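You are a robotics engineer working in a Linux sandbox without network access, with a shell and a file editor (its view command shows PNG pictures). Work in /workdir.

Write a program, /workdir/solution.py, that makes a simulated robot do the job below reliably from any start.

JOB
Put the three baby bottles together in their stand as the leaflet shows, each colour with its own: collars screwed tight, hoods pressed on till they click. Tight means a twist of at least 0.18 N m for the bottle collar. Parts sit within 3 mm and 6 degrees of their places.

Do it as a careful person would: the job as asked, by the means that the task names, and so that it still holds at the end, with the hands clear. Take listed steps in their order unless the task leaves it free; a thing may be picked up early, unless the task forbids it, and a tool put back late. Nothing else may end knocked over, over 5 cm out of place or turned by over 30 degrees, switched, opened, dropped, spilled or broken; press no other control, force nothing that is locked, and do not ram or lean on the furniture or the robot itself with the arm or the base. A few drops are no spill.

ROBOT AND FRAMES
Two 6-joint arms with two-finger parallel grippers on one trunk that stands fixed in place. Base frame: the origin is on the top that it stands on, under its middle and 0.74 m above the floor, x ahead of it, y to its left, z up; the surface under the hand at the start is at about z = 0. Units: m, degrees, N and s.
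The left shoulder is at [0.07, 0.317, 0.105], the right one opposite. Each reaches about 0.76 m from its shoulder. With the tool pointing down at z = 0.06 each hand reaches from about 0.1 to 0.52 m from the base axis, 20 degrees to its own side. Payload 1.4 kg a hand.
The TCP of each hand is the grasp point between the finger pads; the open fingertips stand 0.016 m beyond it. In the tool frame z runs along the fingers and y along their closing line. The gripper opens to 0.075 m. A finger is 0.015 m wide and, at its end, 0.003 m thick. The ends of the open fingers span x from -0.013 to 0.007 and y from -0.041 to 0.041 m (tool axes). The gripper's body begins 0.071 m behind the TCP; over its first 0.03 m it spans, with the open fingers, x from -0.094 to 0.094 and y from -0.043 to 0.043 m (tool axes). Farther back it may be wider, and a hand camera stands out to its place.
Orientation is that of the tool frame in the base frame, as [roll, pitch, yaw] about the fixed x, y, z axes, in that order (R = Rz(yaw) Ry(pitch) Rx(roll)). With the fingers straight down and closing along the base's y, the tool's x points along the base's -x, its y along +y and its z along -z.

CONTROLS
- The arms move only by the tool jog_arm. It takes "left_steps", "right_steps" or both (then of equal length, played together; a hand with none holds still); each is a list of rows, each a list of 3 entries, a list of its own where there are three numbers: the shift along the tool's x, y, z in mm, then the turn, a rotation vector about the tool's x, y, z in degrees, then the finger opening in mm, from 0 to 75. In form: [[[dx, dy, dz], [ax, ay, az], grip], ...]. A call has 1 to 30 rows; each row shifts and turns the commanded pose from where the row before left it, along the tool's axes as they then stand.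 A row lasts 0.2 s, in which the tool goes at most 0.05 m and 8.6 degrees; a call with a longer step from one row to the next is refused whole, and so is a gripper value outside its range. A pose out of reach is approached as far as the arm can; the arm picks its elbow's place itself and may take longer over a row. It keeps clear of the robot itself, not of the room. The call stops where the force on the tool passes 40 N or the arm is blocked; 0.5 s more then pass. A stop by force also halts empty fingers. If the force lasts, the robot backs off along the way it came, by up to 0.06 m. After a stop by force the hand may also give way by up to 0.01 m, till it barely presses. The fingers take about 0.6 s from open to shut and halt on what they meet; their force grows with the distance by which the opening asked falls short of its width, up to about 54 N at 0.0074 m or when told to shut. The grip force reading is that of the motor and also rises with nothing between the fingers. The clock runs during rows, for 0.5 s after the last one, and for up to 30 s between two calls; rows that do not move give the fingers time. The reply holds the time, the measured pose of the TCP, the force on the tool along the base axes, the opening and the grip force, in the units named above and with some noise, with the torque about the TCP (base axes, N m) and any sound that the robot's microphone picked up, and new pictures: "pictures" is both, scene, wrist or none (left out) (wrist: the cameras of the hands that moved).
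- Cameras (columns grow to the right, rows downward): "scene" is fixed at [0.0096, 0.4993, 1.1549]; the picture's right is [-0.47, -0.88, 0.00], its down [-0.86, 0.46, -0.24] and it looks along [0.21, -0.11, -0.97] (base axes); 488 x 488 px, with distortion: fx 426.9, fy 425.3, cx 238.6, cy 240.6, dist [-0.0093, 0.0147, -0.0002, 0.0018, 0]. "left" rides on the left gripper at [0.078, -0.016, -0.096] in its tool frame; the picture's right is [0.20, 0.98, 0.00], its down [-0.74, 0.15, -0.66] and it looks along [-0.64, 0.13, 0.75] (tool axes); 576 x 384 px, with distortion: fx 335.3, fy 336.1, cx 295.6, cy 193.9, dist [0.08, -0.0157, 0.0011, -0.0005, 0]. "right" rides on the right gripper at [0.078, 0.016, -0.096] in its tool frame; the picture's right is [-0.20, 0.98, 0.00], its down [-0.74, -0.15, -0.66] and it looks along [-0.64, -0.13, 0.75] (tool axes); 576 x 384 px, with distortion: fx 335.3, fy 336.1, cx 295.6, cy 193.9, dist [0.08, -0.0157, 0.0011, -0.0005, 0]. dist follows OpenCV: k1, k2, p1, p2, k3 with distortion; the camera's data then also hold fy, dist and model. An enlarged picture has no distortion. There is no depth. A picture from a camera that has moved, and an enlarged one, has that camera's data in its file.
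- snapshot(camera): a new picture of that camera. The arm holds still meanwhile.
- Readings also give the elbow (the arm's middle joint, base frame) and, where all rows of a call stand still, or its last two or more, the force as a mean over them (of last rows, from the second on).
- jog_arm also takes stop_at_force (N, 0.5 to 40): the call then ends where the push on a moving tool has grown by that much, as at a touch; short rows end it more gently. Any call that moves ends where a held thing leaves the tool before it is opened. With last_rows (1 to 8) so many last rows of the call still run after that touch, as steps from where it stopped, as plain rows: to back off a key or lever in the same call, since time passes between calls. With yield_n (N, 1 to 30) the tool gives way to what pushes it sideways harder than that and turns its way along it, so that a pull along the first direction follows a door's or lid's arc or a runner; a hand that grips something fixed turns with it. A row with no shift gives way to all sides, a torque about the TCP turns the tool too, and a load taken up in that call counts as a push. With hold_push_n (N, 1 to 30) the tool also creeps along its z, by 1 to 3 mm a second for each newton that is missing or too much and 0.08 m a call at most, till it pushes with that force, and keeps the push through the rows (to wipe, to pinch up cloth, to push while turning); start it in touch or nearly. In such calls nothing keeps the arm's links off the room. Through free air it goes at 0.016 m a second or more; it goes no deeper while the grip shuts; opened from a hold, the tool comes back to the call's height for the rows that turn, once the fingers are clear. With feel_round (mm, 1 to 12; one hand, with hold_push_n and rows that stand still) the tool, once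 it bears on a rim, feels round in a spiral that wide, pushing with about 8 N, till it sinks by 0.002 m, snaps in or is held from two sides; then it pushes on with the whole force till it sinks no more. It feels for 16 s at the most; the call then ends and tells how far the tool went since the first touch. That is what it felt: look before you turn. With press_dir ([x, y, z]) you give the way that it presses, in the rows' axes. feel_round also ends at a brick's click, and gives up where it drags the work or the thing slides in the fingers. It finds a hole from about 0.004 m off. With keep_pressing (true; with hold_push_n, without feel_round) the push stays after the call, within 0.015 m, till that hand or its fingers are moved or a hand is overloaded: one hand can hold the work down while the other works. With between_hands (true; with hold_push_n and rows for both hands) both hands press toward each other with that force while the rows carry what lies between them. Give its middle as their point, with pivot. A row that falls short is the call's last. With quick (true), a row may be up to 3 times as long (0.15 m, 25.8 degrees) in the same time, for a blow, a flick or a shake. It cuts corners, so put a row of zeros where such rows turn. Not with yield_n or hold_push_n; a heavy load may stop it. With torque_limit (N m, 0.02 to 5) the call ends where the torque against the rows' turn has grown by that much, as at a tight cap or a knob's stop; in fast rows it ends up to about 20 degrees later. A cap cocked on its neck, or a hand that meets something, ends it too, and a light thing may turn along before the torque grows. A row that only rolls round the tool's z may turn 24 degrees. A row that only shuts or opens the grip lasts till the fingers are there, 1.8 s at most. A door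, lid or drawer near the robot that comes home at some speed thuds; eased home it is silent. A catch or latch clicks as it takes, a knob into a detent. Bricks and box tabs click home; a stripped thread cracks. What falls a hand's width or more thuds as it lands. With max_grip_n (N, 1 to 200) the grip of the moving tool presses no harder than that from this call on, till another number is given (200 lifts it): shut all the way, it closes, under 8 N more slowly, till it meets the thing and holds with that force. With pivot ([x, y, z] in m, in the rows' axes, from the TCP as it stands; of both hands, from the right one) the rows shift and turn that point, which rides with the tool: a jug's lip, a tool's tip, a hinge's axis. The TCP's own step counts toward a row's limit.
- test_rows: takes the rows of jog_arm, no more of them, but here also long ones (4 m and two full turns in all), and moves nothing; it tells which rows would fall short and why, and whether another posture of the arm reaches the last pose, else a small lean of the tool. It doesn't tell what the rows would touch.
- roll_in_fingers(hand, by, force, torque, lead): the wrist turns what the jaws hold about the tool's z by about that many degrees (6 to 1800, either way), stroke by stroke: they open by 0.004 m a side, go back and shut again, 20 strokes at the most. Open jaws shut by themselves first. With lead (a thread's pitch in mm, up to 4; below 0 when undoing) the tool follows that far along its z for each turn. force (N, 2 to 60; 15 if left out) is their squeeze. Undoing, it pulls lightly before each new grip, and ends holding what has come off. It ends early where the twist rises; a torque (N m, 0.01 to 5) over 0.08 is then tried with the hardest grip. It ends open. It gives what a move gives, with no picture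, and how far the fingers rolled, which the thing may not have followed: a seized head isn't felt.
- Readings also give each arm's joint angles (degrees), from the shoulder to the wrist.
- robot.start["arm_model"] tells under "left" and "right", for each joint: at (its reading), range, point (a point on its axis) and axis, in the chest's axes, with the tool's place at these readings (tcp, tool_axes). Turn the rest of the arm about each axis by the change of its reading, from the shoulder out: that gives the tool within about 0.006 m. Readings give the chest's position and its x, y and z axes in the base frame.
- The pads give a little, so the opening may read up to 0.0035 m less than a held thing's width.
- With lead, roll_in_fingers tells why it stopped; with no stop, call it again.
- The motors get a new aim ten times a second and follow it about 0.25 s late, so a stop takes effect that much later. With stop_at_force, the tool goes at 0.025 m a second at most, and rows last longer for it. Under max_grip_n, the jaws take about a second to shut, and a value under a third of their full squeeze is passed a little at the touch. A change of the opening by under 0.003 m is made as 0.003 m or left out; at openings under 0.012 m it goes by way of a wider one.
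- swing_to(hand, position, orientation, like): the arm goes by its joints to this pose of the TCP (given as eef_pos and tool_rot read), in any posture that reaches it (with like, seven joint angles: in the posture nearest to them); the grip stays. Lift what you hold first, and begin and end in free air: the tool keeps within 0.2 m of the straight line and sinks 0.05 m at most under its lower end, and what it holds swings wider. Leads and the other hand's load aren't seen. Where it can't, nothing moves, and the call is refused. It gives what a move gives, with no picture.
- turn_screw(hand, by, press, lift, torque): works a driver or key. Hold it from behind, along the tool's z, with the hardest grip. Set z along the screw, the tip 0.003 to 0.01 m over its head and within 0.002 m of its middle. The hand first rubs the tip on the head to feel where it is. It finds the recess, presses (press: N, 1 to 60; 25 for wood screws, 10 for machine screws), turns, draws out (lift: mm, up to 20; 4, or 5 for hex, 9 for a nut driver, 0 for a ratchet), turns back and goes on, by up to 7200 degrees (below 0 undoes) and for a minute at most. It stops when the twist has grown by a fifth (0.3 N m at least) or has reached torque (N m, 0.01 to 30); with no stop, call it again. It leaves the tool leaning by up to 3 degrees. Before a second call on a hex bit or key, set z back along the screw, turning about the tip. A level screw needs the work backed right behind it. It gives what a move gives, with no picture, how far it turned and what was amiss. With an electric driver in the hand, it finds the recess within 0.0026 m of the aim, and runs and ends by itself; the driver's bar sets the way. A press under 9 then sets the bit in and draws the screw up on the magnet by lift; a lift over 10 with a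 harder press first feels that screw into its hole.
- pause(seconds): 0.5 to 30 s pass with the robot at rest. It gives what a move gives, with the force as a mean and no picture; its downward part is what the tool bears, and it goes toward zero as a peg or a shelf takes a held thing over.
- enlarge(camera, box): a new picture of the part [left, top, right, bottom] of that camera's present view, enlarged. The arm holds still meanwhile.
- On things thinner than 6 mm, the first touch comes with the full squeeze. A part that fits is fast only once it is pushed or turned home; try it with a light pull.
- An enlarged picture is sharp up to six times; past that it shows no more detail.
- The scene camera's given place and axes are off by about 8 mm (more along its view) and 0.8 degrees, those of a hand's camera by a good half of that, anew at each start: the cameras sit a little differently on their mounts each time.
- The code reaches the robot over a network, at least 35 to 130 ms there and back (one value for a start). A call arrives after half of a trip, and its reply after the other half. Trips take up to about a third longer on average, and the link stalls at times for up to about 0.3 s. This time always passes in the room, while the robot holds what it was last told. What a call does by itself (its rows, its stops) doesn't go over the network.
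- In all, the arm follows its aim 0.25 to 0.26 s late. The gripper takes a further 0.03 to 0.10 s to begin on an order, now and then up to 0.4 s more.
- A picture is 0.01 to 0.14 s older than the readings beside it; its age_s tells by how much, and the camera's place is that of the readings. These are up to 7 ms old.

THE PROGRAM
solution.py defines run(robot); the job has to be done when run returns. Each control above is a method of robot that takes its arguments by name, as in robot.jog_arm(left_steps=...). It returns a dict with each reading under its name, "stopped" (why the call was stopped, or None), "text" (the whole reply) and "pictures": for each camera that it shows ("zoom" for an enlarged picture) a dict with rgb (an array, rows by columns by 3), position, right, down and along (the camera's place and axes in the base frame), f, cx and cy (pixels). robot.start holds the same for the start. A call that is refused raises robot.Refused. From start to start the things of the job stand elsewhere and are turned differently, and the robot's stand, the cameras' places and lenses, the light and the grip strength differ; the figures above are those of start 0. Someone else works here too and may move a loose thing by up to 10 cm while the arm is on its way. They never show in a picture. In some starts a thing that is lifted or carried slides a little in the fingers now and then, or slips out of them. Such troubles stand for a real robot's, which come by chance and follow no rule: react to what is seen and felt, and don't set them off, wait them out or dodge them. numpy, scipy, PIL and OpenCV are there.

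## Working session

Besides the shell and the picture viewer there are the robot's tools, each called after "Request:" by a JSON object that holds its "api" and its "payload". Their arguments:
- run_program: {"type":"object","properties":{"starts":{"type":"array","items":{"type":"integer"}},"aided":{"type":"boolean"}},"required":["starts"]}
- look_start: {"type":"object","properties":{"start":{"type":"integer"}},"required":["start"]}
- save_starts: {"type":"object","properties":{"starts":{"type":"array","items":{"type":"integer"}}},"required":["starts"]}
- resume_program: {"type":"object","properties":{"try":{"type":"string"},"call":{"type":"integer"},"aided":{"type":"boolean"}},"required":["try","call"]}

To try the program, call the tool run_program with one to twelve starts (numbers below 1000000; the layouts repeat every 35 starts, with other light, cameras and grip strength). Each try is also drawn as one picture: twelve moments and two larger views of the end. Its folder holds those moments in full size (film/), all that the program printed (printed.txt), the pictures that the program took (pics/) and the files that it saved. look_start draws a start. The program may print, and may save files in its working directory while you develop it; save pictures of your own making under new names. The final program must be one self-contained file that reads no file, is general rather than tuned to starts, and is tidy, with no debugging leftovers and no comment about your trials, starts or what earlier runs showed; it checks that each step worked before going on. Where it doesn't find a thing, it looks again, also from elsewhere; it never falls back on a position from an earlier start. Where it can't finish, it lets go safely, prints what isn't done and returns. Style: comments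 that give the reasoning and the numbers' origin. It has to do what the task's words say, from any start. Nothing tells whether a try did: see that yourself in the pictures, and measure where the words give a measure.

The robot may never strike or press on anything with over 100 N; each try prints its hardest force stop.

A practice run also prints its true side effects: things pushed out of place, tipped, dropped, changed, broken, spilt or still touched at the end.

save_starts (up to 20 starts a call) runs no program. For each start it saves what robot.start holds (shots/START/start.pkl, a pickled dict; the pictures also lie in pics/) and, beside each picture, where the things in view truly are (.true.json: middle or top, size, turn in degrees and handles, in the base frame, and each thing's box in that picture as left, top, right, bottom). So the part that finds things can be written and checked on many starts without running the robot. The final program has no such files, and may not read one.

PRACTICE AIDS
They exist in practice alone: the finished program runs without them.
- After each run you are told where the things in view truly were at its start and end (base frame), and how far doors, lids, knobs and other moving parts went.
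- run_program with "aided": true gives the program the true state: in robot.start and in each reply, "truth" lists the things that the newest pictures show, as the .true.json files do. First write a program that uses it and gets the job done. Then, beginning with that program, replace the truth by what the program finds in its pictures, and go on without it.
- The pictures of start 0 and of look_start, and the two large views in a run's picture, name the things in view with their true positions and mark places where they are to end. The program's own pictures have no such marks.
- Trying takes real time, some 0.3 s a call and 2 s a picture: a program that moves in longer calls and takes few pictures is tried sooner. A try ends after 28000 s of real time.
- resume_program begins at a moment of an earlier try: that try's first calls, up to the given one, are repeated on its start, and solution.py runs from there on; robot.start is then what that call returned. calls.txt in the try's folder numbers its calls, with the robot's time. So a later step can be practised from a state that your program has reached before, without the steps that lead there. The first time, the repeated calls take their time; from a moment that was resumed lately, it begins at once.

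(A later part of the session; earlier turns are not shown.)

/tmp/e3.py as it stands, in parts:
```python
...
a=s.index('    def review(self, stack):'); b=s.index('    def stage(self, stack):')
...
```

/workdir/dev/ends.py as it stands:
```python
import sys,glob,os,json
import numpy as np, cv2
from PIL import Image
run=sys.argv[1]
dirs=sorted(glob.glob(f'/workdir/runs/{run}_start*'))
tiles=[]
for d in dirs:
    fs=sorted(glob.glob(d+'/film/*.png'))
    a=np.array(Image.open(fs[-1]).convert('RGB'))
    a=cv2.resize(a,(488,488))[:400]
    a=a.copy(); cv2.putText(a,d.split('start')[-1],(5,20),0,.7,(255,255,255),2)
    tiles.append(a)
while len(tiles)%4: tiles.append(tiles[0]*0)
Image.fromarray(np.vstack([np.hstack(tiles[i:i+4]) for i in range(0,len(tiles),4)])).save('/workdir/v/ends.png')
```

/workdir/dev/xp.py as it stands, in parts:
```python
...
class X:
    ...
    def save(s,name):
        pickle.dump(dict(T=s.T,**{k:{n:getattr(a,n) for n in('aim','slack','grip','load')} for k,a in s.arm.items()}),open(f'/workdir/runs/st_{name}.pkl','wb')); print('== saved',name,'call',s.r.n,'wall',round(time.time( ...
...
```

```bash
cd /workdir && python3 dev/audit.py 071 "{2088:(0.376,0.157,94),2089:(0.296,0.119,29),2090:(0.321,-0.089,26),2091:(0.329,-0.014,39),2092:(0.326,-0.14,-20),2093:(0.279,0.203,-174),2094:(0.379,0.036,-4),2096:(0.296,-0.042,123),2097:(0.406,0.252,50),2098:(0.424,-0.255,-113),2099:(0.354,0.158,125)}" a && python3 - <<'E'
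from PIL import Image
im=Image.open('/workdir/v/a.png'); print(im.size)
for i in range(3):
    im.crop((0,i*4*283,im.size[0],min(im.size[1],(i+1)*4*283))).save(f'/workdir/v/a{i}.png')
E
python3 dev/ends.py 071; grep -n "click" solution.py; sed -n 1535,1560p solution.py; grep -n -i "click" runs/071_start2091/calls.txt | cut -c1-250; ls runs/071_start2091; tail -5 runs/071_start2091/calls.txt | cut -c1-300
```

```text
(1920, 3113)
1:"""Assembles three baby bottles in their stand: bottle, vent, teat, collar (screwed tight), hood (clicked).
1858:        self.fast = set()                           # names of the tight collars and of the hoods that have clicked
2092:        if part and str(part) not in self.fast:     # a hood that has clicked needs no other proof
2210:        The forces are tried in turn till it clicks."""
2243:            raise Trouble(f"the {hood} did not click")
2244:        print(f"{hood} clicked")
            q, view, room = self.lookouts[arm], self.open_view[arm], self.room(arm, [thing])
            (p, R), (place, axes) = forward(arm.foot(), q), arm.camera()
            eyes = p + R @ place
            rays = np.float32(points[need > .01]) - np.float32(eyes[:, None])
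            local = rays @ np.float32(R @ axes)
            clearing = cv2.distanceTransform(np.uint8(~view.finger_mask()), cv2.DIST_L2, 0)
            shows = ramp(sample(clearing, view.pixel(local)) * local[..., 2] / view.f, .012, .05 if thing else .035)
            shows *= ramp(-norm(rays, axis=-1), -.55, -.15 if thing else -.3)
            gain = shows @ need[need > .01] / (1 + .08 * norm(q - arm.posture(), axis=1))
            gain *= 1 if arm is self.busy else .6   # changing arms takes a while
            for eye in self.eyes[-8:]:
                gain *= .3 + .7 * ramp(norm(eyes - eye, axis=1), .03, .14)
            if thing:                               # neither end on nor grazing
                slant = deg(np.arccos(abs(unit(rays[:, 0]) @ thing.axis)))
                gain *= ramp(slant, 5, 35) * ramp(-unit(rays[:, 0])[:, 2], .2, .6)
            best = np.argsort(-gain * (arm.leeway(q) > .03))[:400]
            best = best[room.gap_at(arm.foot(), q[best], hand_balls(arm.side, OPEN)) > .03]
            if thing and len(best):
                sight = eyes[best, None] + rays[best] * np.linspace(.3, .92, 12)[:, None]
                gain[best] *= .3 + .7 * ramp(room.gap(sight, 0), .005, .025)
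            choices += [(gain[i], arm, q[i], eyes[i], shows[i]) for i in best]
        for _, arm, q, eye, shows in sorted(choices, key=lambda choice: -choice[0])[:1]:
            self.eyes.append(eye)
            arm.grip = OPEN
            self.go(arm, q)
            need[need > .01] *= 1 - .6 * shows
calls.txt
film
film.png
pics
printed.txt
solution.py
871 1557.6 s jog_arm
872 1558.4 s jog_arm
873 1559.8 s jog_arm
874 1561.2 s jog_arm
875 1566.6 s jog_arm
```

View /workdir/runs/071_start2091/film.png

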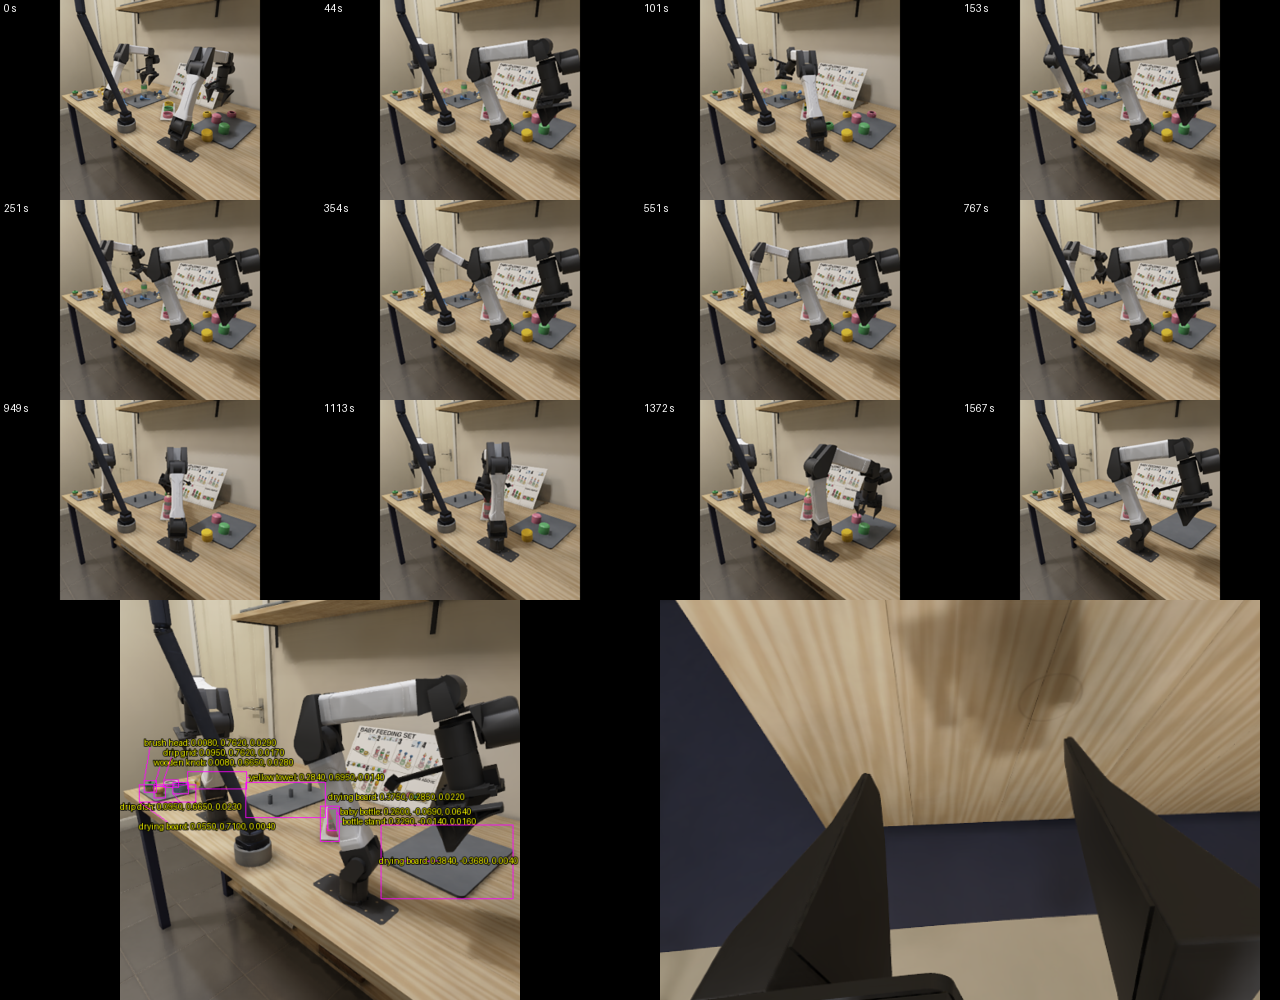

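```bash
cd /workdir && sed -n 2030,2330p solution.py; ls runs/071_start2091/pics | tail -70 | grep png | tr '\n' ' '; sed -n 790,876p runs/071_start2091/calls.txt | tr '\n' ';'
```

```text
            return tool_for(part, seat_of(stack, part.kind) + rise * UP, UP, R)

        def line_up(rise, within):
            for _ in range(4):
                self.watch(arm, stack)
                if self.on_top(stack) and self.on_top(stack).credit > SURE:
                    raise Trouble(f"there is a {part} in that place already")
                held = part.carried(*arm.pose())
                off = held.place - seat_of(stack, part.kind) - rise * UP
                if norm(off[:2]) < within and abs(off[2]) < .003 and angle_between(held.axis, UP) < rad(2):
                    break
                arm.settle(*pose(rise), .8 * within, 3)

        self.hover(arm, *pose(0), how.clear)
        line_up(how.clear, .0025)
        for _ in range(3):
            arm.settle(*pose(how.entry + .004), .0015, 2)
            line_up(how.entry + .004, .001 if part.kind in ("collar", "hood", "teat") else .0014)
            short = self.lower(arm, *pose(how.drop), .004, 8) + min(how.drop, 0)
            if short < .004:
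                return self.let_go(arm, seat_of(stack, part.kind), UP, max(how.clear, LIFT) + .015)
            self.world.shake(stack[1:] or stack, np.array([.001, .001, 0]) * (len(stack) > 1))
            self.lift(arm, how.entry + .006 - short)
        raise Trouble(f"the {part} does not go in")

    def on_top(self, stack):
        """The part that a stack takes next, if one lies loose in or about its seat."""
        if len(stack) > len(PARTS):
            return None
        colour, kind = next_sort(stack)
        middle = seat_of(stack, kind) + MIDDLE[kind] * UP
        return next((t for t in self.best(colour, kind) if not t.holder and norm(t.middle() - middle) < .035), None)

    def sitting(self, stack):
        """The part on top, if it proves to be upright on the stack's axis at the height of its seat."""
        kind = next_sort(stack)[1]
        # A hood rests a little high till it is pressed.
        height, sunk = HANDLING[kind].seat + .002 * (kind == "hood"), .004 if kind == "hood" else .003
        if len(stack) > 1:
            self.world.shake(stack[1:], np.array([.0008, .0008, 0]))
        for attempt in range(4):
            part = self.on_top(stack)               # a better fit may have replaced it in the last look
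            if not part:
                break
            score = (self.inspect(part) if attempt or not self.busy else self.look(self.busy)).get(part)
            if part not in self.world.things:
                continue
            if score == 0 and attempt:
                self.world.shake([part], .003, rad(8))
            elif score:
                off = part.middle() - base_of(stack, kind).at(height + MIDDLE[kind])
                # The task allows 3 mm and 6 degrees; a single look has to show it well within that.
                misfit = max(norm(off[:2]) / .003, abs(off[2]) / sunk, angle_between(part.axis, UP) / rad(6))
                if misfit < (.65 if attempt == 0 else 1):
                    return part
                if attempt > 1:
                    break
        return None

    def accept(self, stack):
        """Count the part on top to the stack if it sits there; True if it does."""
        part = self.on_top(stack)
        if part and str(part) not in self.fast:     # a hood that has clicked needs no other proof
            part = self.sitting(stack)
        if part:
            self.world.tie(part, base_of(stack, part.kind), HANDLING[part.kind].seat,
                           [.001, .001, .003 if part.kind in ("collar", "hood") else .0004], rad(.7))
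            part.seated = True
            stack.append(part)
            print(f"{part} placed")
        return bool(part)

    def suppose(self, stack):
        """A part that was lost sight of may be in or over its seat, where it is hard to make out from
        scratch. So one is imagined there, and kept if a picture bears that out."""
        colour, kind = next_sort(stack)
        part = Thing(kind, colour, seat_of(stack, kind), UP)
        part.credit = .5
        self.world.add(part, .002, rad(3))
        with suppress(Trouble):
            for _ in range(3):
                if part in self.world.things and not part.best:
                    self.inspect(part)
        if part in self.world.things and not part.best:
            self.world.remove(part)

    def add_part(self, stack):
        """Take the stack's next part one stage on: to its seat, or to where it can be gripped better."""
        colour, kind = next_sort(stack)
        attempts = self.attempts[stack[0].colour, len(stack)]
        carried_over = self.busy and self.busy.load
        if not carried_over:
            if attempts and kind != "bottle" and (colour, kind) in self.world.missing() and not self.on_top(stack):
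                self.suppose(stack)
            if self.accept(stack):
                return
            part = self.on_top(stack) or self.find(colour, kind, attempts)
            if any(part is self.on_top(other) for other in self.stacks.values() if other is not stack):
                return                              # vents and teats are alike, but that one has its bottle
            perched, choice = part is self.on_top(stack), self.choose_grip(part, stack)
            if not choice:                          # caught in its seat, or wedged against something
                return self.push_down(part, stack, [7]) if perched else self.nudge(part)
            self.pick(part, *choice)
            if perched and kind == "collar":
                self.try_lift(self.busy, stack)
            self.lift(self.busy, LIFT + .02)
            self.watch(self.busy)
        arm, part = self.busy, self.busy.load
        score, R = self.seating(arm, part, stack)
        # After trouble with a part in the hand, a new grip is tried every other time.
        if score < FEASIBLE or carried_over and attempts % 2 == 0:
            return self.set_down(arm, stack)
        arm.heard = ""
        self.put(arm, stack, R)
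        if kind == "hood" and "snap" in arm.heard:
            self.fast.add(str(part))
        if not self.accept(stack):
            self.world.dropped.add((colour, kind))
            raise Trouble(f"the {part} does not sit in its place")

    # -------------------------------------------------------------------------- screwing and pressing

    def screw(self, stack):
        """Turn the collar on in strokes. The bottle spins freely in its ring and is held only by the
        friction under its foot, about 0.02 N m for each newton of push: so the push is the clutch."""
        bottle, collar = stack[1], stack[-1]
        arm, grip, (start, way_in, end) = self.choose_stroke(stack)

        def poses(a, b):
            R = about(2, np.linspace(a, b, int(abs(b - a) / rad(7)) + 2)[1:]) @ swing(grip.axis, UP)
            return collar.place - R @ grip.place, R

        def pose(a):
            return [x[-1] for x in poses(a, a)]

        def swing_round(a, b):
            arm.expect(arm.play(arm.motors_for(inverse(arm.foot(), *poses(a, b))), rest=1))

        arm.grip = OPEN
        self.hover(arm, *pose(way_in), LIFT, .01)
        self.look(arm)
        arm.expect(arm.slide(*pose(way_in), .012))
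        azimuth, turned, since_down, stops = way_in, 0, 0, 0
        while True:
            swing_round(azimuth, start)
            azimuth = start
            self.world.shake([collar], np.array([0, 0, .001]))
            self.world.shake(stack[1:], np.array([.0005, .0005, 0]))
            self.look(arm)
            # The collar comes down by 7 mm in all. One that jams high up is cocked on its thread.
            high = collar.place[2] - bottle.place[2] - TIGHT
            down = high < .0025
            since_down *= down
            if down and stops >= 2 or since_down > rad(900) or turned > rad(2200) or stops >= 5:
                break
            arm.settle(*pose(start), .0012, 2)
            arm.set_grip(0, 32)
            if not self.holds(arm, grip):
                raise Trouble(f"the grip on the {collar} failed")
            p, R = poses(start, end)
            p[:, 2] = arm.pose()[0][2] - np.linspace(0, PITCH * (start - end) / (2 * np.pi), len(p))
            q = np.array([arm.posture(), *inverse(arm.foot(), p, R)])
            pushing = arm.motors_for(q) + arm.yielding(q, PADS, 18 if since_down < rad(450) else 25)
            arm.play([(arm.aim + pushing[0]) / 2, pushing[0]], rest=1)
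            through = arm.play(pushing[1:], rest=1, torque_limit=.25)
            stroke = max(-turn_of(arm.pose()[1] @ pose(start)[1].T)[2], 0)
            azimuth, turned, since_down = start - stroke, turned + stroke, since_down + stroke
            stops = stops + 1 if "torque" in arm.halt else 0
            if through:
                arm.play([arm.motors_for(q[-1])], rest=0)
            arm.set_grip(OPEN)
        swing_round(azimuth, way_in)
        self.lift(arm, LIFT + .015)
        if not (down and stops >= 2):
            raise Trouble(f"the {collar} does not get tight")
        self.fast.add(str(collar))
        print(f"{collar} tight")

    def push_down(self, part, stack, forces):
        """Press on a part's top with shut fingertips, so that no hard grip has to carry the push.
        The forces are tried in turn till it clicks."""
        top, choices = BULK[part.kind][-1][2] / 1000, []
        for arm in self.arms:
            room = self.room(arm, [*stack, part])
            for lean in range(15, 50, 5):
                grip = grip_on(part, lean, top, TIPS)
                score, R = ease(arm, room, grip, (part.at(top) - top * UP)[None], UP[None], .015, 0)
                choices.append((score.max() - lean / 200 + .2 * (arm is self.busy), arm, R[0, score.argmax()]))
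        _, arm, R = max(choices, key=lambda choice: choice[0])
        self.hover(arm, part.at(top) - R @ TIPS, R, .015, .01)
        self.look(arm)
        arm.set_grip(0, 10)
        p = part.at(top) - R @ TIPS
        arm.settle(p + .004 * UP, R, .001, 3)
        arm.heard = ""
        arm.slide(p - .001 * UP, R, .004)
        for force in forces:
            q = inverse(arm.foot(), np.r_[p[:2], arm.pose()[0][2]], R)
            through = arm.play([arm.motors_for(q) + arm.yielding(q, TIPS, force)], rest=3)
            if "snap" in arm.heard or not through:
                break
        arm.play([arm.motors_for(q)], rest=0)
        if "snap" in arm.heard:
            self.fast.add(str(part))
        self.lift(arm, .025)
        arm.set_grip(OPEN)
        if part in self.world.things:
            self.world.shake([part], np.array([.0005, .0005, .002]), 0 if part.seated else rad(6))

    def press(self, stack):
        hood = stack[-1]
        self.push_down(hood, stack, (7, 13, 19, 25, 30, 34))        # push fits take 5 to about 25 N
        if str(hood) not in self.fast:
            raise Trouble(f"the {hood} did not click")
        print(f"{hood} clicked")

    # -------------------------------------------------------------------------- the whole

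    def recover(self, trouble):
        """After any trouble: note a lost part, open an empty hand and get it out of the thick."""
        print(f"trouble: {trouble}")
        for arm in self.arms:
            arm.shunned += [] if arm.goal is None else [arm.goal]
            arm.goal = None
        arm = self.busy
        if not arm:
            return
        # The same grip would be stopped again. Seats can't be moved, so the way to them is not barred.
        if arm.halt and not arm.load:
            arm.barred.append(arm.posture())
        arm.play([arm.motors])
        if arm.load and not self.holds(arm, arm.gripped):
            part = arm.load
            self.world.dropped.add((part.colour, part.kind))
            seat = seat_of(self.stacks[self.serving], part.kind)
            if norm((part.carried(*arm.pose()).place - seat)[:2]) < .015:
                self.release(arm, seat, UP)         # it may have fallen into its place
            else:
                self.world.lose(part)
                arm.load = None
        if not arm.load and arm.grip <= PINCH:
            arm.set_grip(min(arm.opening + SPARE, OPEN))
        if self.room(arm).gap_at(arm.foot(), arm.posture()[None], arm.balls()) < .02:
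            self.back_out(arm)

    def back_out(self, arm):
        """Rise out of the thick. If the robot's guard or a joint's end bars the straight way up, rise
        in small steps that lean at random, and come no nearer to anything."""
        goal = arm.pose()[0][2] + LIFT - .01
        with suppress(Trouble):
            self.lift(arm, LIFT)
        for _ in range(12):
            (p, R), room = arm.pose(), self.room(arm)
            if p[2] > goal:
                return
            places = p + CHANCE.normal([0, 0, .012], [.005, .005, .003], (100, 3))
            q = inverse(arm.foot(), places, turn(CHANCE.normal(0, rad(4), (100, 3))) @ R)
            q = np.array([arm.posture(), *q[arm.leeway(q) > .015]])
            gaps = room.gap_at(arm.foot(), q, arm.balls())
            steps = q[1:][gaps[1:] > min(gaps[0], .01) - .001]
            if not len(steps):
                return
            with suppress(Trouble):
                arm.follow(steps[:1])

    def review(self, stack):
        """The stack's top was missed in several pictures. The whole stand may have been moved, so it is
        sought anew. If that part still does not show, it has to be fitted again."""
        stacks, top = list(self.stacks.values()), stack[-1]
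        self.world.follow(stacks, [self.near(ring).snapshot().developed() for ring, *_ in stacks])
        scores = [self.inspect(other[-1]).get(top) for other in stacks]
        if not any(scores) and top.kind not in ("ring", "collar") and str(top) not in self.fast:
            stack.pop().seated = False

    def stage(self, stack):
        """From 1 for the bare ring to 6; a half less while the collar or the hood is loose."""
        return len(stack) - .5 * (stack[-1].kind in ("collar", "hood") and str(stack[-1]) not in self.fast)

    def open_steps(self):
        """The stage, the attempts so far and the colour of each stack that can still be worked on."""
        stages = {colour: self.stage(stack) for colour, stack in self.stacks.items()}
        return [(stage, self.attempts[colour, stage], colour) for colour, stage in stages.items()
                if stage < 6 and self.attempts[colour, stage] < ATTEMPTS]

    def assemble(self):
        """Do each of the leaflet's steps for all three bottles before the next. Only a part that
        has used up its attempts is passed over."""
        self.attempts.clear()
        for arm in self.arms:
            arm.barred.clear()
        while True:
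            holding = self.busy and self.busy.load
            try:
                for stack in self.stacks.values():
                    if stack[-1].credit < 0 and not holding:
                        self.review(stack)
            except Trouble as trouble:
                self.recover(trouble)
            steps = self.open_steps()
            if holding:                             # the part in the hand comes first
                steps = [step for step in steps if step[2] == self.serving]
800_left.png 805_right.png 808_right.png 811_right.png 816_right.png 818_right.png 820_right.png 823_right.png 827_right.png 829_right.png 831_right.png 834_right.png 838_right.png 840_right.png 842_right.png 845_right.png 851_right.png 854_right.png 858_right.png 863_right.png 865_right.png 870_right.png 872_right.png 874_right.png 877_right.png 882_right.png 884_right.png 886_right.png 888_right.png 892_right.png 896_right.png 900_right.png 908_right.png 910_right.png 924_right.png 790 1429.3 s jog_arm;791 1435.1 s jog_arm;792 1435.3 s snapshot;793 1450.0 s jog_arm;794 1450.1 s snapshot;795 1451.8 s jog_arm;796 1452.8 s jog_arm;797 1455.6 s jog_arm;798 1455.7 s snapshot;799 1456.8 s jog_arm;800 1459.0 s jog_arm;801 1459.8 s jog_arm;802 1461.8 s jog_arm;803 1462.0 s snapshot;804 1467.3 s jog_arm;805 1467.4 s snapshot;806 1469.3 s jog_arm;807 1471.2 s jog_arm;808 1472.4 s jog_arm;809 1474.4 s jog_arm;810 1474.5 s snapshot;811 1478.1 s jog_arm;812 1478.2 s snapshot;813 1482.9 s jog_arm;814 1483.0 s snapshot;815 1484.7 s jog_arm;816 1487.3 s jog_arm;817 1487.4 s snapshot;818 1488.7 s jog_arm;819 1490.9 s jog_arm;820 1491.7 s jog_arm;821 1493.8 s jog_arm;822 1493.9 s snapshot;823 1497.2 s jog_arm;824 1497.3 s snapshot;825 1498.6 s jog_arm;826 1498.7 s snapshot;827 1500.9 s jog_arm;828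 1501.0 s snapshot;829 1502.2 s jog_arm;830 1503.2 s jog_arm;831 1504.2 s jog_arm;832 1504.3 s snapshot;833 1505.5 s jog_arm;834 1506.5 s jog_arm;835 1507.5 s jog_arm;836 1507.6 s snapshot;837 1508.8 s jog_arm;838 1509.8 s jog_arm;839 1510.8 s jog_arm;840 1510.9 s snapshot;841 1512.0 s jog_arm;842 1513.1 s jog_arm;843 1514.1 s jog_arm;844 1515.9 s jog_arm;845 1517.4 s jog_arm;846 1518.6 s jog_arm;847 1520.4 s jog_arm;848 1520.6 s snapshot;849 1522.7 s jog_arm;850 1522.8 s snapshot;851 1528.1 s jog_arm;852 1529.0 s jog_arm;853 1530.2 s jog_arm;854 1531.2 s jog_arm;855 1532.6 s jog_arm;856 1534.1 s jog_arm;857 1535.5 s jog_arm;858 1536.9 s jog_arm;859 1537.8 s jog_arm;860 1539.2 s jog_arm;861 1540.6 s jog_arm;862 1542.7 s jog_arm;863 1542.8 s snapshot;864 1548.7 s jog_arm;865 1549.5 s jog_arm;866 1550.7 s jog_arm;867 1551.7 s jog_arm;868 1553.2 s jog_arm;869 1554.6 s jog_arm;870 1556.0 s jog_arm;871 1557.6 s jog_arm;872 1558.4 s jog_arm;873 1559.8 s jog_arm;874 1561.2 s jog_arm;875 1566.6 s jog_arm;
```

```bash
cd /workdir && python3 - <<'E'
from PIL import Image
import numpy as np, cv2
d='runs/071_start2091/pics/'
ns=[840,842,845,851,854,858,863,865,882,884,886,896,900,908,910,924]
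t=[]
for n in ns:
    a=np.array(Image.open(f'{d}{n}_right.png').convert('RGB'))
    a=cv2.resize(a,(480,320),interpolation=cv2.INTER_AREA)
    cv2.putText(a,str(n),(5,18),0,.6,(255,255,255),2); t.append(a)
Image.fromarray(np.vstack([np.hstack(t[i:i+4]) for i in range(0,16,4)])).save('v/h.png')
E
```

```text
(no output)
```

View /workdir/v/h.png

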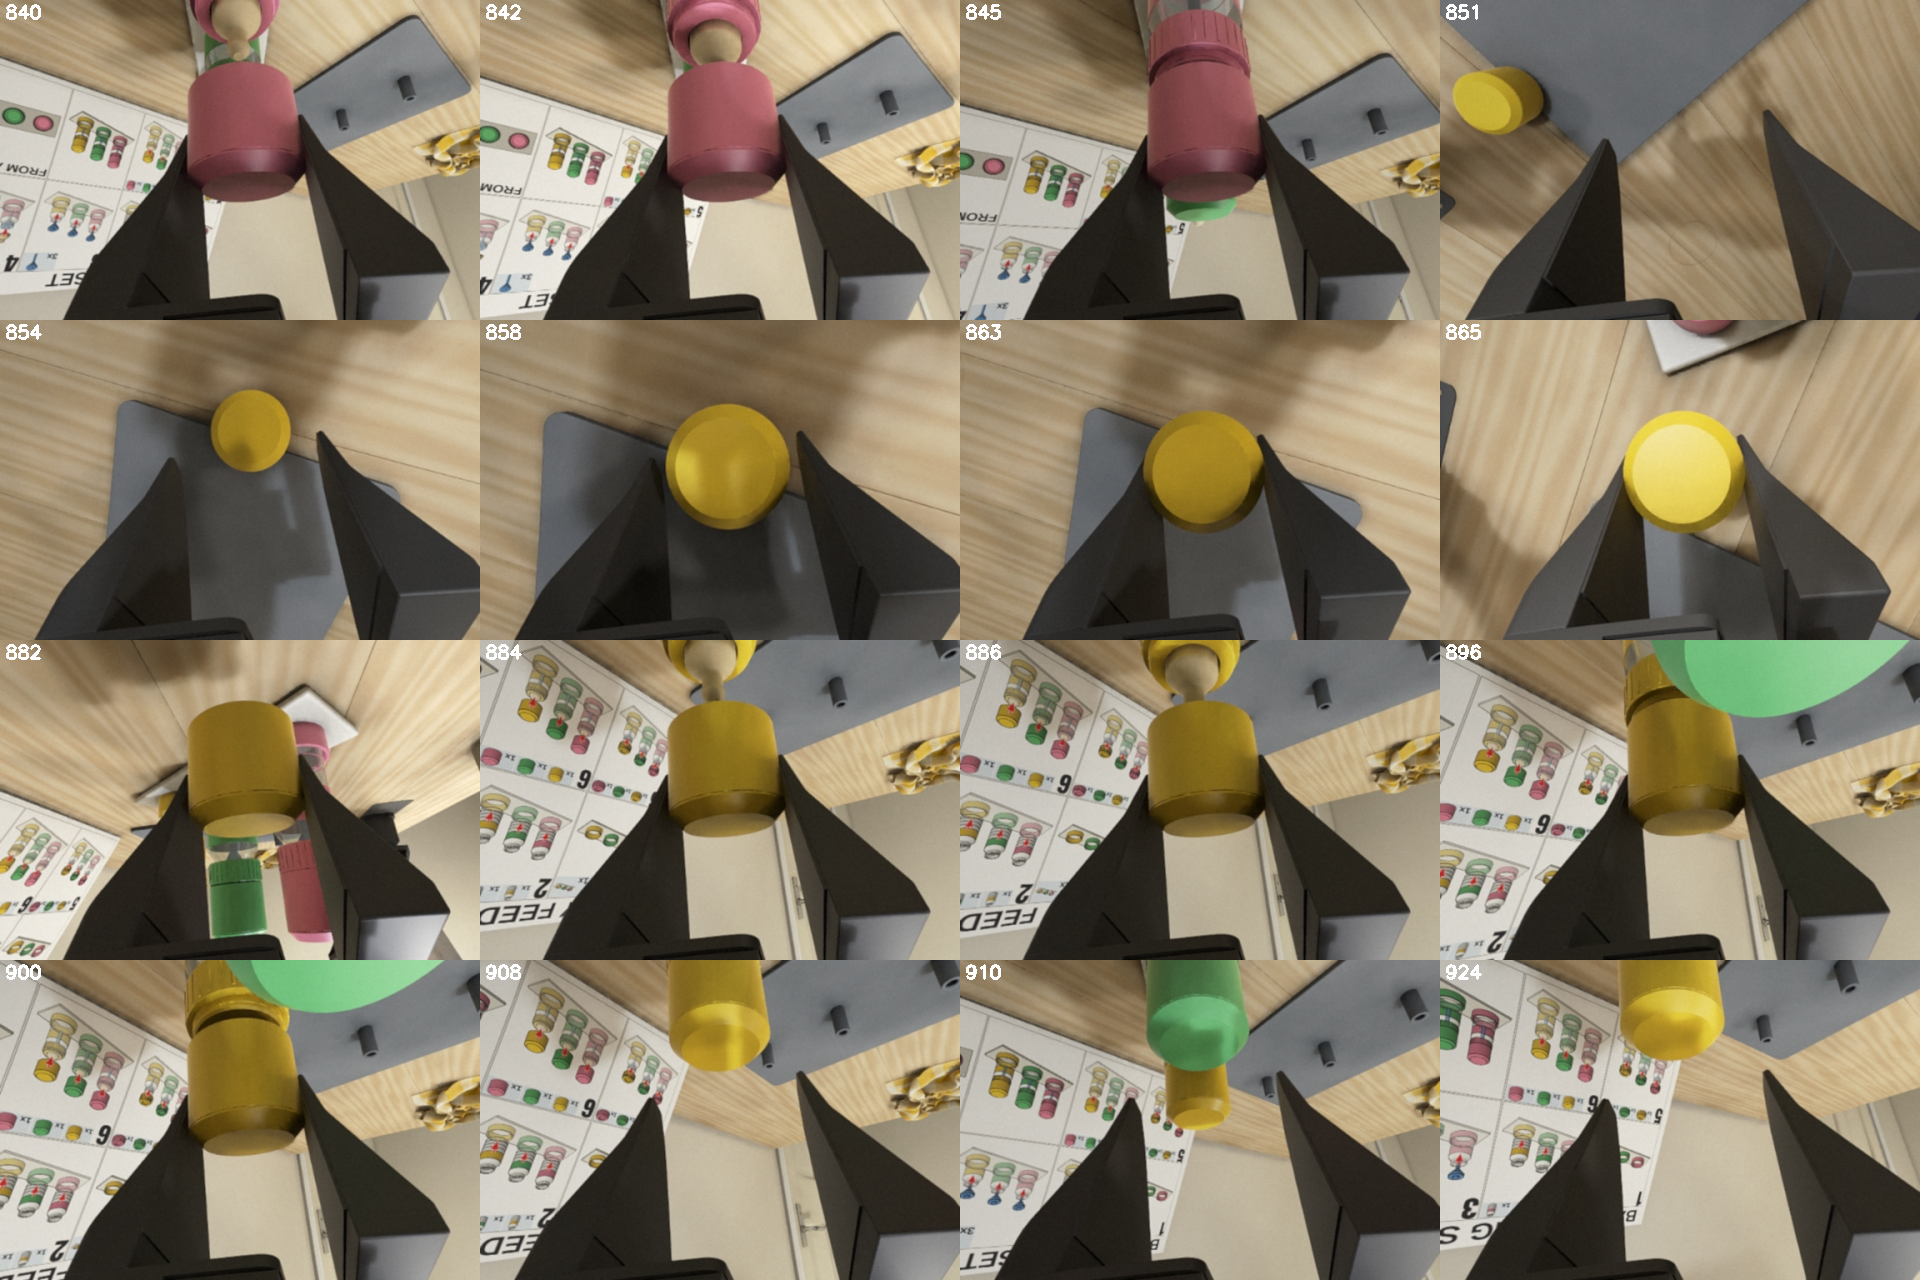

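```bash
cd /workdir && python3 - <<'E'
from PIL import Image
a=Image.open('runs/071_start2091/pics/882_right.png').convert('RGB').crop((230,200,420,384)).resize((950,920),Image.LANCZOS); a.save('v/z.png')
E
sed -n 2330,2400p solution.py; grep -n "heard" solution.py; grep -n "def play" -A45 solution.py | head -80; ls dev
```

```text
                steps = [step for step in steps if step[2] == self.serving]
                if not steps:
                    self.empty_hand()
                    continue
            if not steps:
                return
            stage, _, self.serving = min(steps)
            try:
                {4.5: self.screw, 5.5: self.press}.get(stage, self.add_part)(self.stacks[self.serving])
            except Trouble as trouble:
                self.recover(trouble)
            self.attempts[self.serving, stage] += 1
            for arm in self.arms:
                arm.goal = None

    def empty_hand(self):
        """Put down a part that can't be fitted; as a last resort, on whatever is below it."""
        arm = self.busy
        for _ in range(3):
            try:
                if arm.load:
                    self.set_down(arm, self.stacks[self.serving])
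            except Trouble as trouble:
                self.recover(trouble)
        if arm.load:
            p, R = arm.pose()
            with suppress(Trouble):
                self.lower(arm, p - arm.load.carried(p, R).lowest()[2] * UP, R, .01, 6)
            down = arm.load.carried(*arm.pose())
            with suppress(Trouble):
                self.let_go(arm, down.place, down.axis, LIFT)

    def report(self):
        for colour in COLOURS:
            stage = self.stage(self.stacks[colour]) if self.stacks else 1
            step = {4.5: "tightening the collar", 5.5: "pressing the hood on"}.get(stage)
            print(f"{colour} bottle done" if stage == 6 else
                  f"not done: the {colour} bottle, from {step or 'fitting the ' + PARTS[int(stage) - 1]} on")


def run(robot):
    job = Job(robot)
    try:
        job.survey()
        for _ in range(2):                          # what was in the way in one round may be gone in the next
            job.assemble()
    except Trouble as trouble:
        job.recover(trouble)
    with suppress(Trouble):
        job.park()
    job.report()
1221:        self.grip, self.heard, self.halt, self.wood = OPEN, "", None, None
1233:        self.heard += str(reply.get("heard") or "")
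2142:        arm.heard = ""
2144:        if kind == "hood" and "snap" in arm.heard:
2224:        arm.heard = ""
2229:            if "snap" in arm.heard or not through:
2232:        if "snap" in arm.heard:
1282:    def play(self, aims, rest=2, **options):
1283-        """Send the motors through these postures; True if nothing stopped them."""
1284-        way, before = [self.aim], self.motors
1285-        for aim in aims:
1286-            if np.isnan(aim).any():
1287-                raise Trouble(f"the {self.side} arm does not reach")
1288-            way += list(steps_between(way[-1], aim, .048, rad(8.3)))
1289-        way = np.array(way + rest * way[-1:])
1290-        p, R = forward(0, way)
1291-        back = R[:-1].swapaxes(1, 2)
1292-        rows = [[shift.tolist(), angle.tolist(), 1000 * self.grip] for shift, angle in
1293-                zip(1000 * apply(back, np.diff(p, axis=0)), deg(turn_of(back @ R[1:])))]
1294-        for first in range(0, len(rows), 30):
1295-            try:
1296-                self.read(self.robot.jog_arm(**{f"{self.side}_steps": rows[first:first + 30]}, **options))
1297-            except self.robot.Refused as refusal:
1298-                self.aim = way[first]
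1299-                raise Trouble(f"the robot refused a move: {refusal}")
1300-            self.halt = self.reply["stopped"] or "out of reach" * ("out of reach" in self.reply["text"])
1301-            if self.halt:
1302-                break
1303-        if "row's line" in self.halt:               # after a touch the aim stays on the way, else it is the posture
1304-            way = np.linspace(way[:-1], way[1:], 16, axis=1).reshape(-1, 6)
1305-            way = way[:1 + norm(forward(0, way)[0] - forward(0, self.motors)[0], axis=1).argmin()]
1306-        elif self.halt:
1307-            way = self.motors[None]
1308-        for step in np.diff(way, axis=0):
1309-            self.drag = np.clip(self.drag + step / FRICTION, -1, 1)
1310-        self.aim, self.drag = way[-1], self.drag * (len(way) > 1)
1311-        # A joint rests on the flank that its last sizeable move pushed it to.
1312-        way = np.array([before, *way[1:]])
1313-        for j in range(6):
1314-            far = np.nonzero(abs(way[:, j] - self.motors[j]) > SLOP[j])[0]
1315-            moved = self.motors[j] - way[far[-1] if len(far) else 0, j]
1316-            self.slack[j] = np.clip(self.slack[j] - moved / rad(.12), -1, 1)
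1317-        return not self.halt
1318-
1319-    def expect(self, through):
1320-        if not through:
1321-            raise Trouble(f"the {self.side} arm was {self.halt}")
1322-
1323-    def follow(self, corners):
1324-        """Go through true postures in free air, each joint straight from one to the next."""
1325-        aims = [self.aim]
1326-        for q in corners:
1327-            aims += list(steps_between(aims[-1], self.motors_for(q), .046, rad(8)))
S.py
__pycache__
aims.py
audit.py
base.py
cache.py
cl.py
disc.py
ed.py
ends.py
err.py
exp
fing.py
foll.py
hello.py
hits.py
hits2.py
kin0.py
lk.py
mk.py
mont.py
moved.py
msgs.py
offline.py
ov.py
peek.py
phantom.py
plan.py
plan2.py
plan3.py
plan4.py
plan5.py
pp.sh
prof.py
reach.py
rel.py
rel.sh
replay.py
seated.py
sees.py
seq.py
stiff.py
stops.py
sv.py
t.py
t2.py
t_bare.py
t_best.py
t_best2.py
t_knob.py
t_patch.py
t_ring.py
t_row.py
t_slip.py
t_tint.py
t_wide.py
t_yellow.py
t_yellow2.py
tb.py
tb.sh
tb_make.py
tb_show.py
teat_make.py
teat_show.py
teat_test.py
teats.py
tr.sh
truths.py
tx.py
vis0.py
wrap.py
xp.py
```

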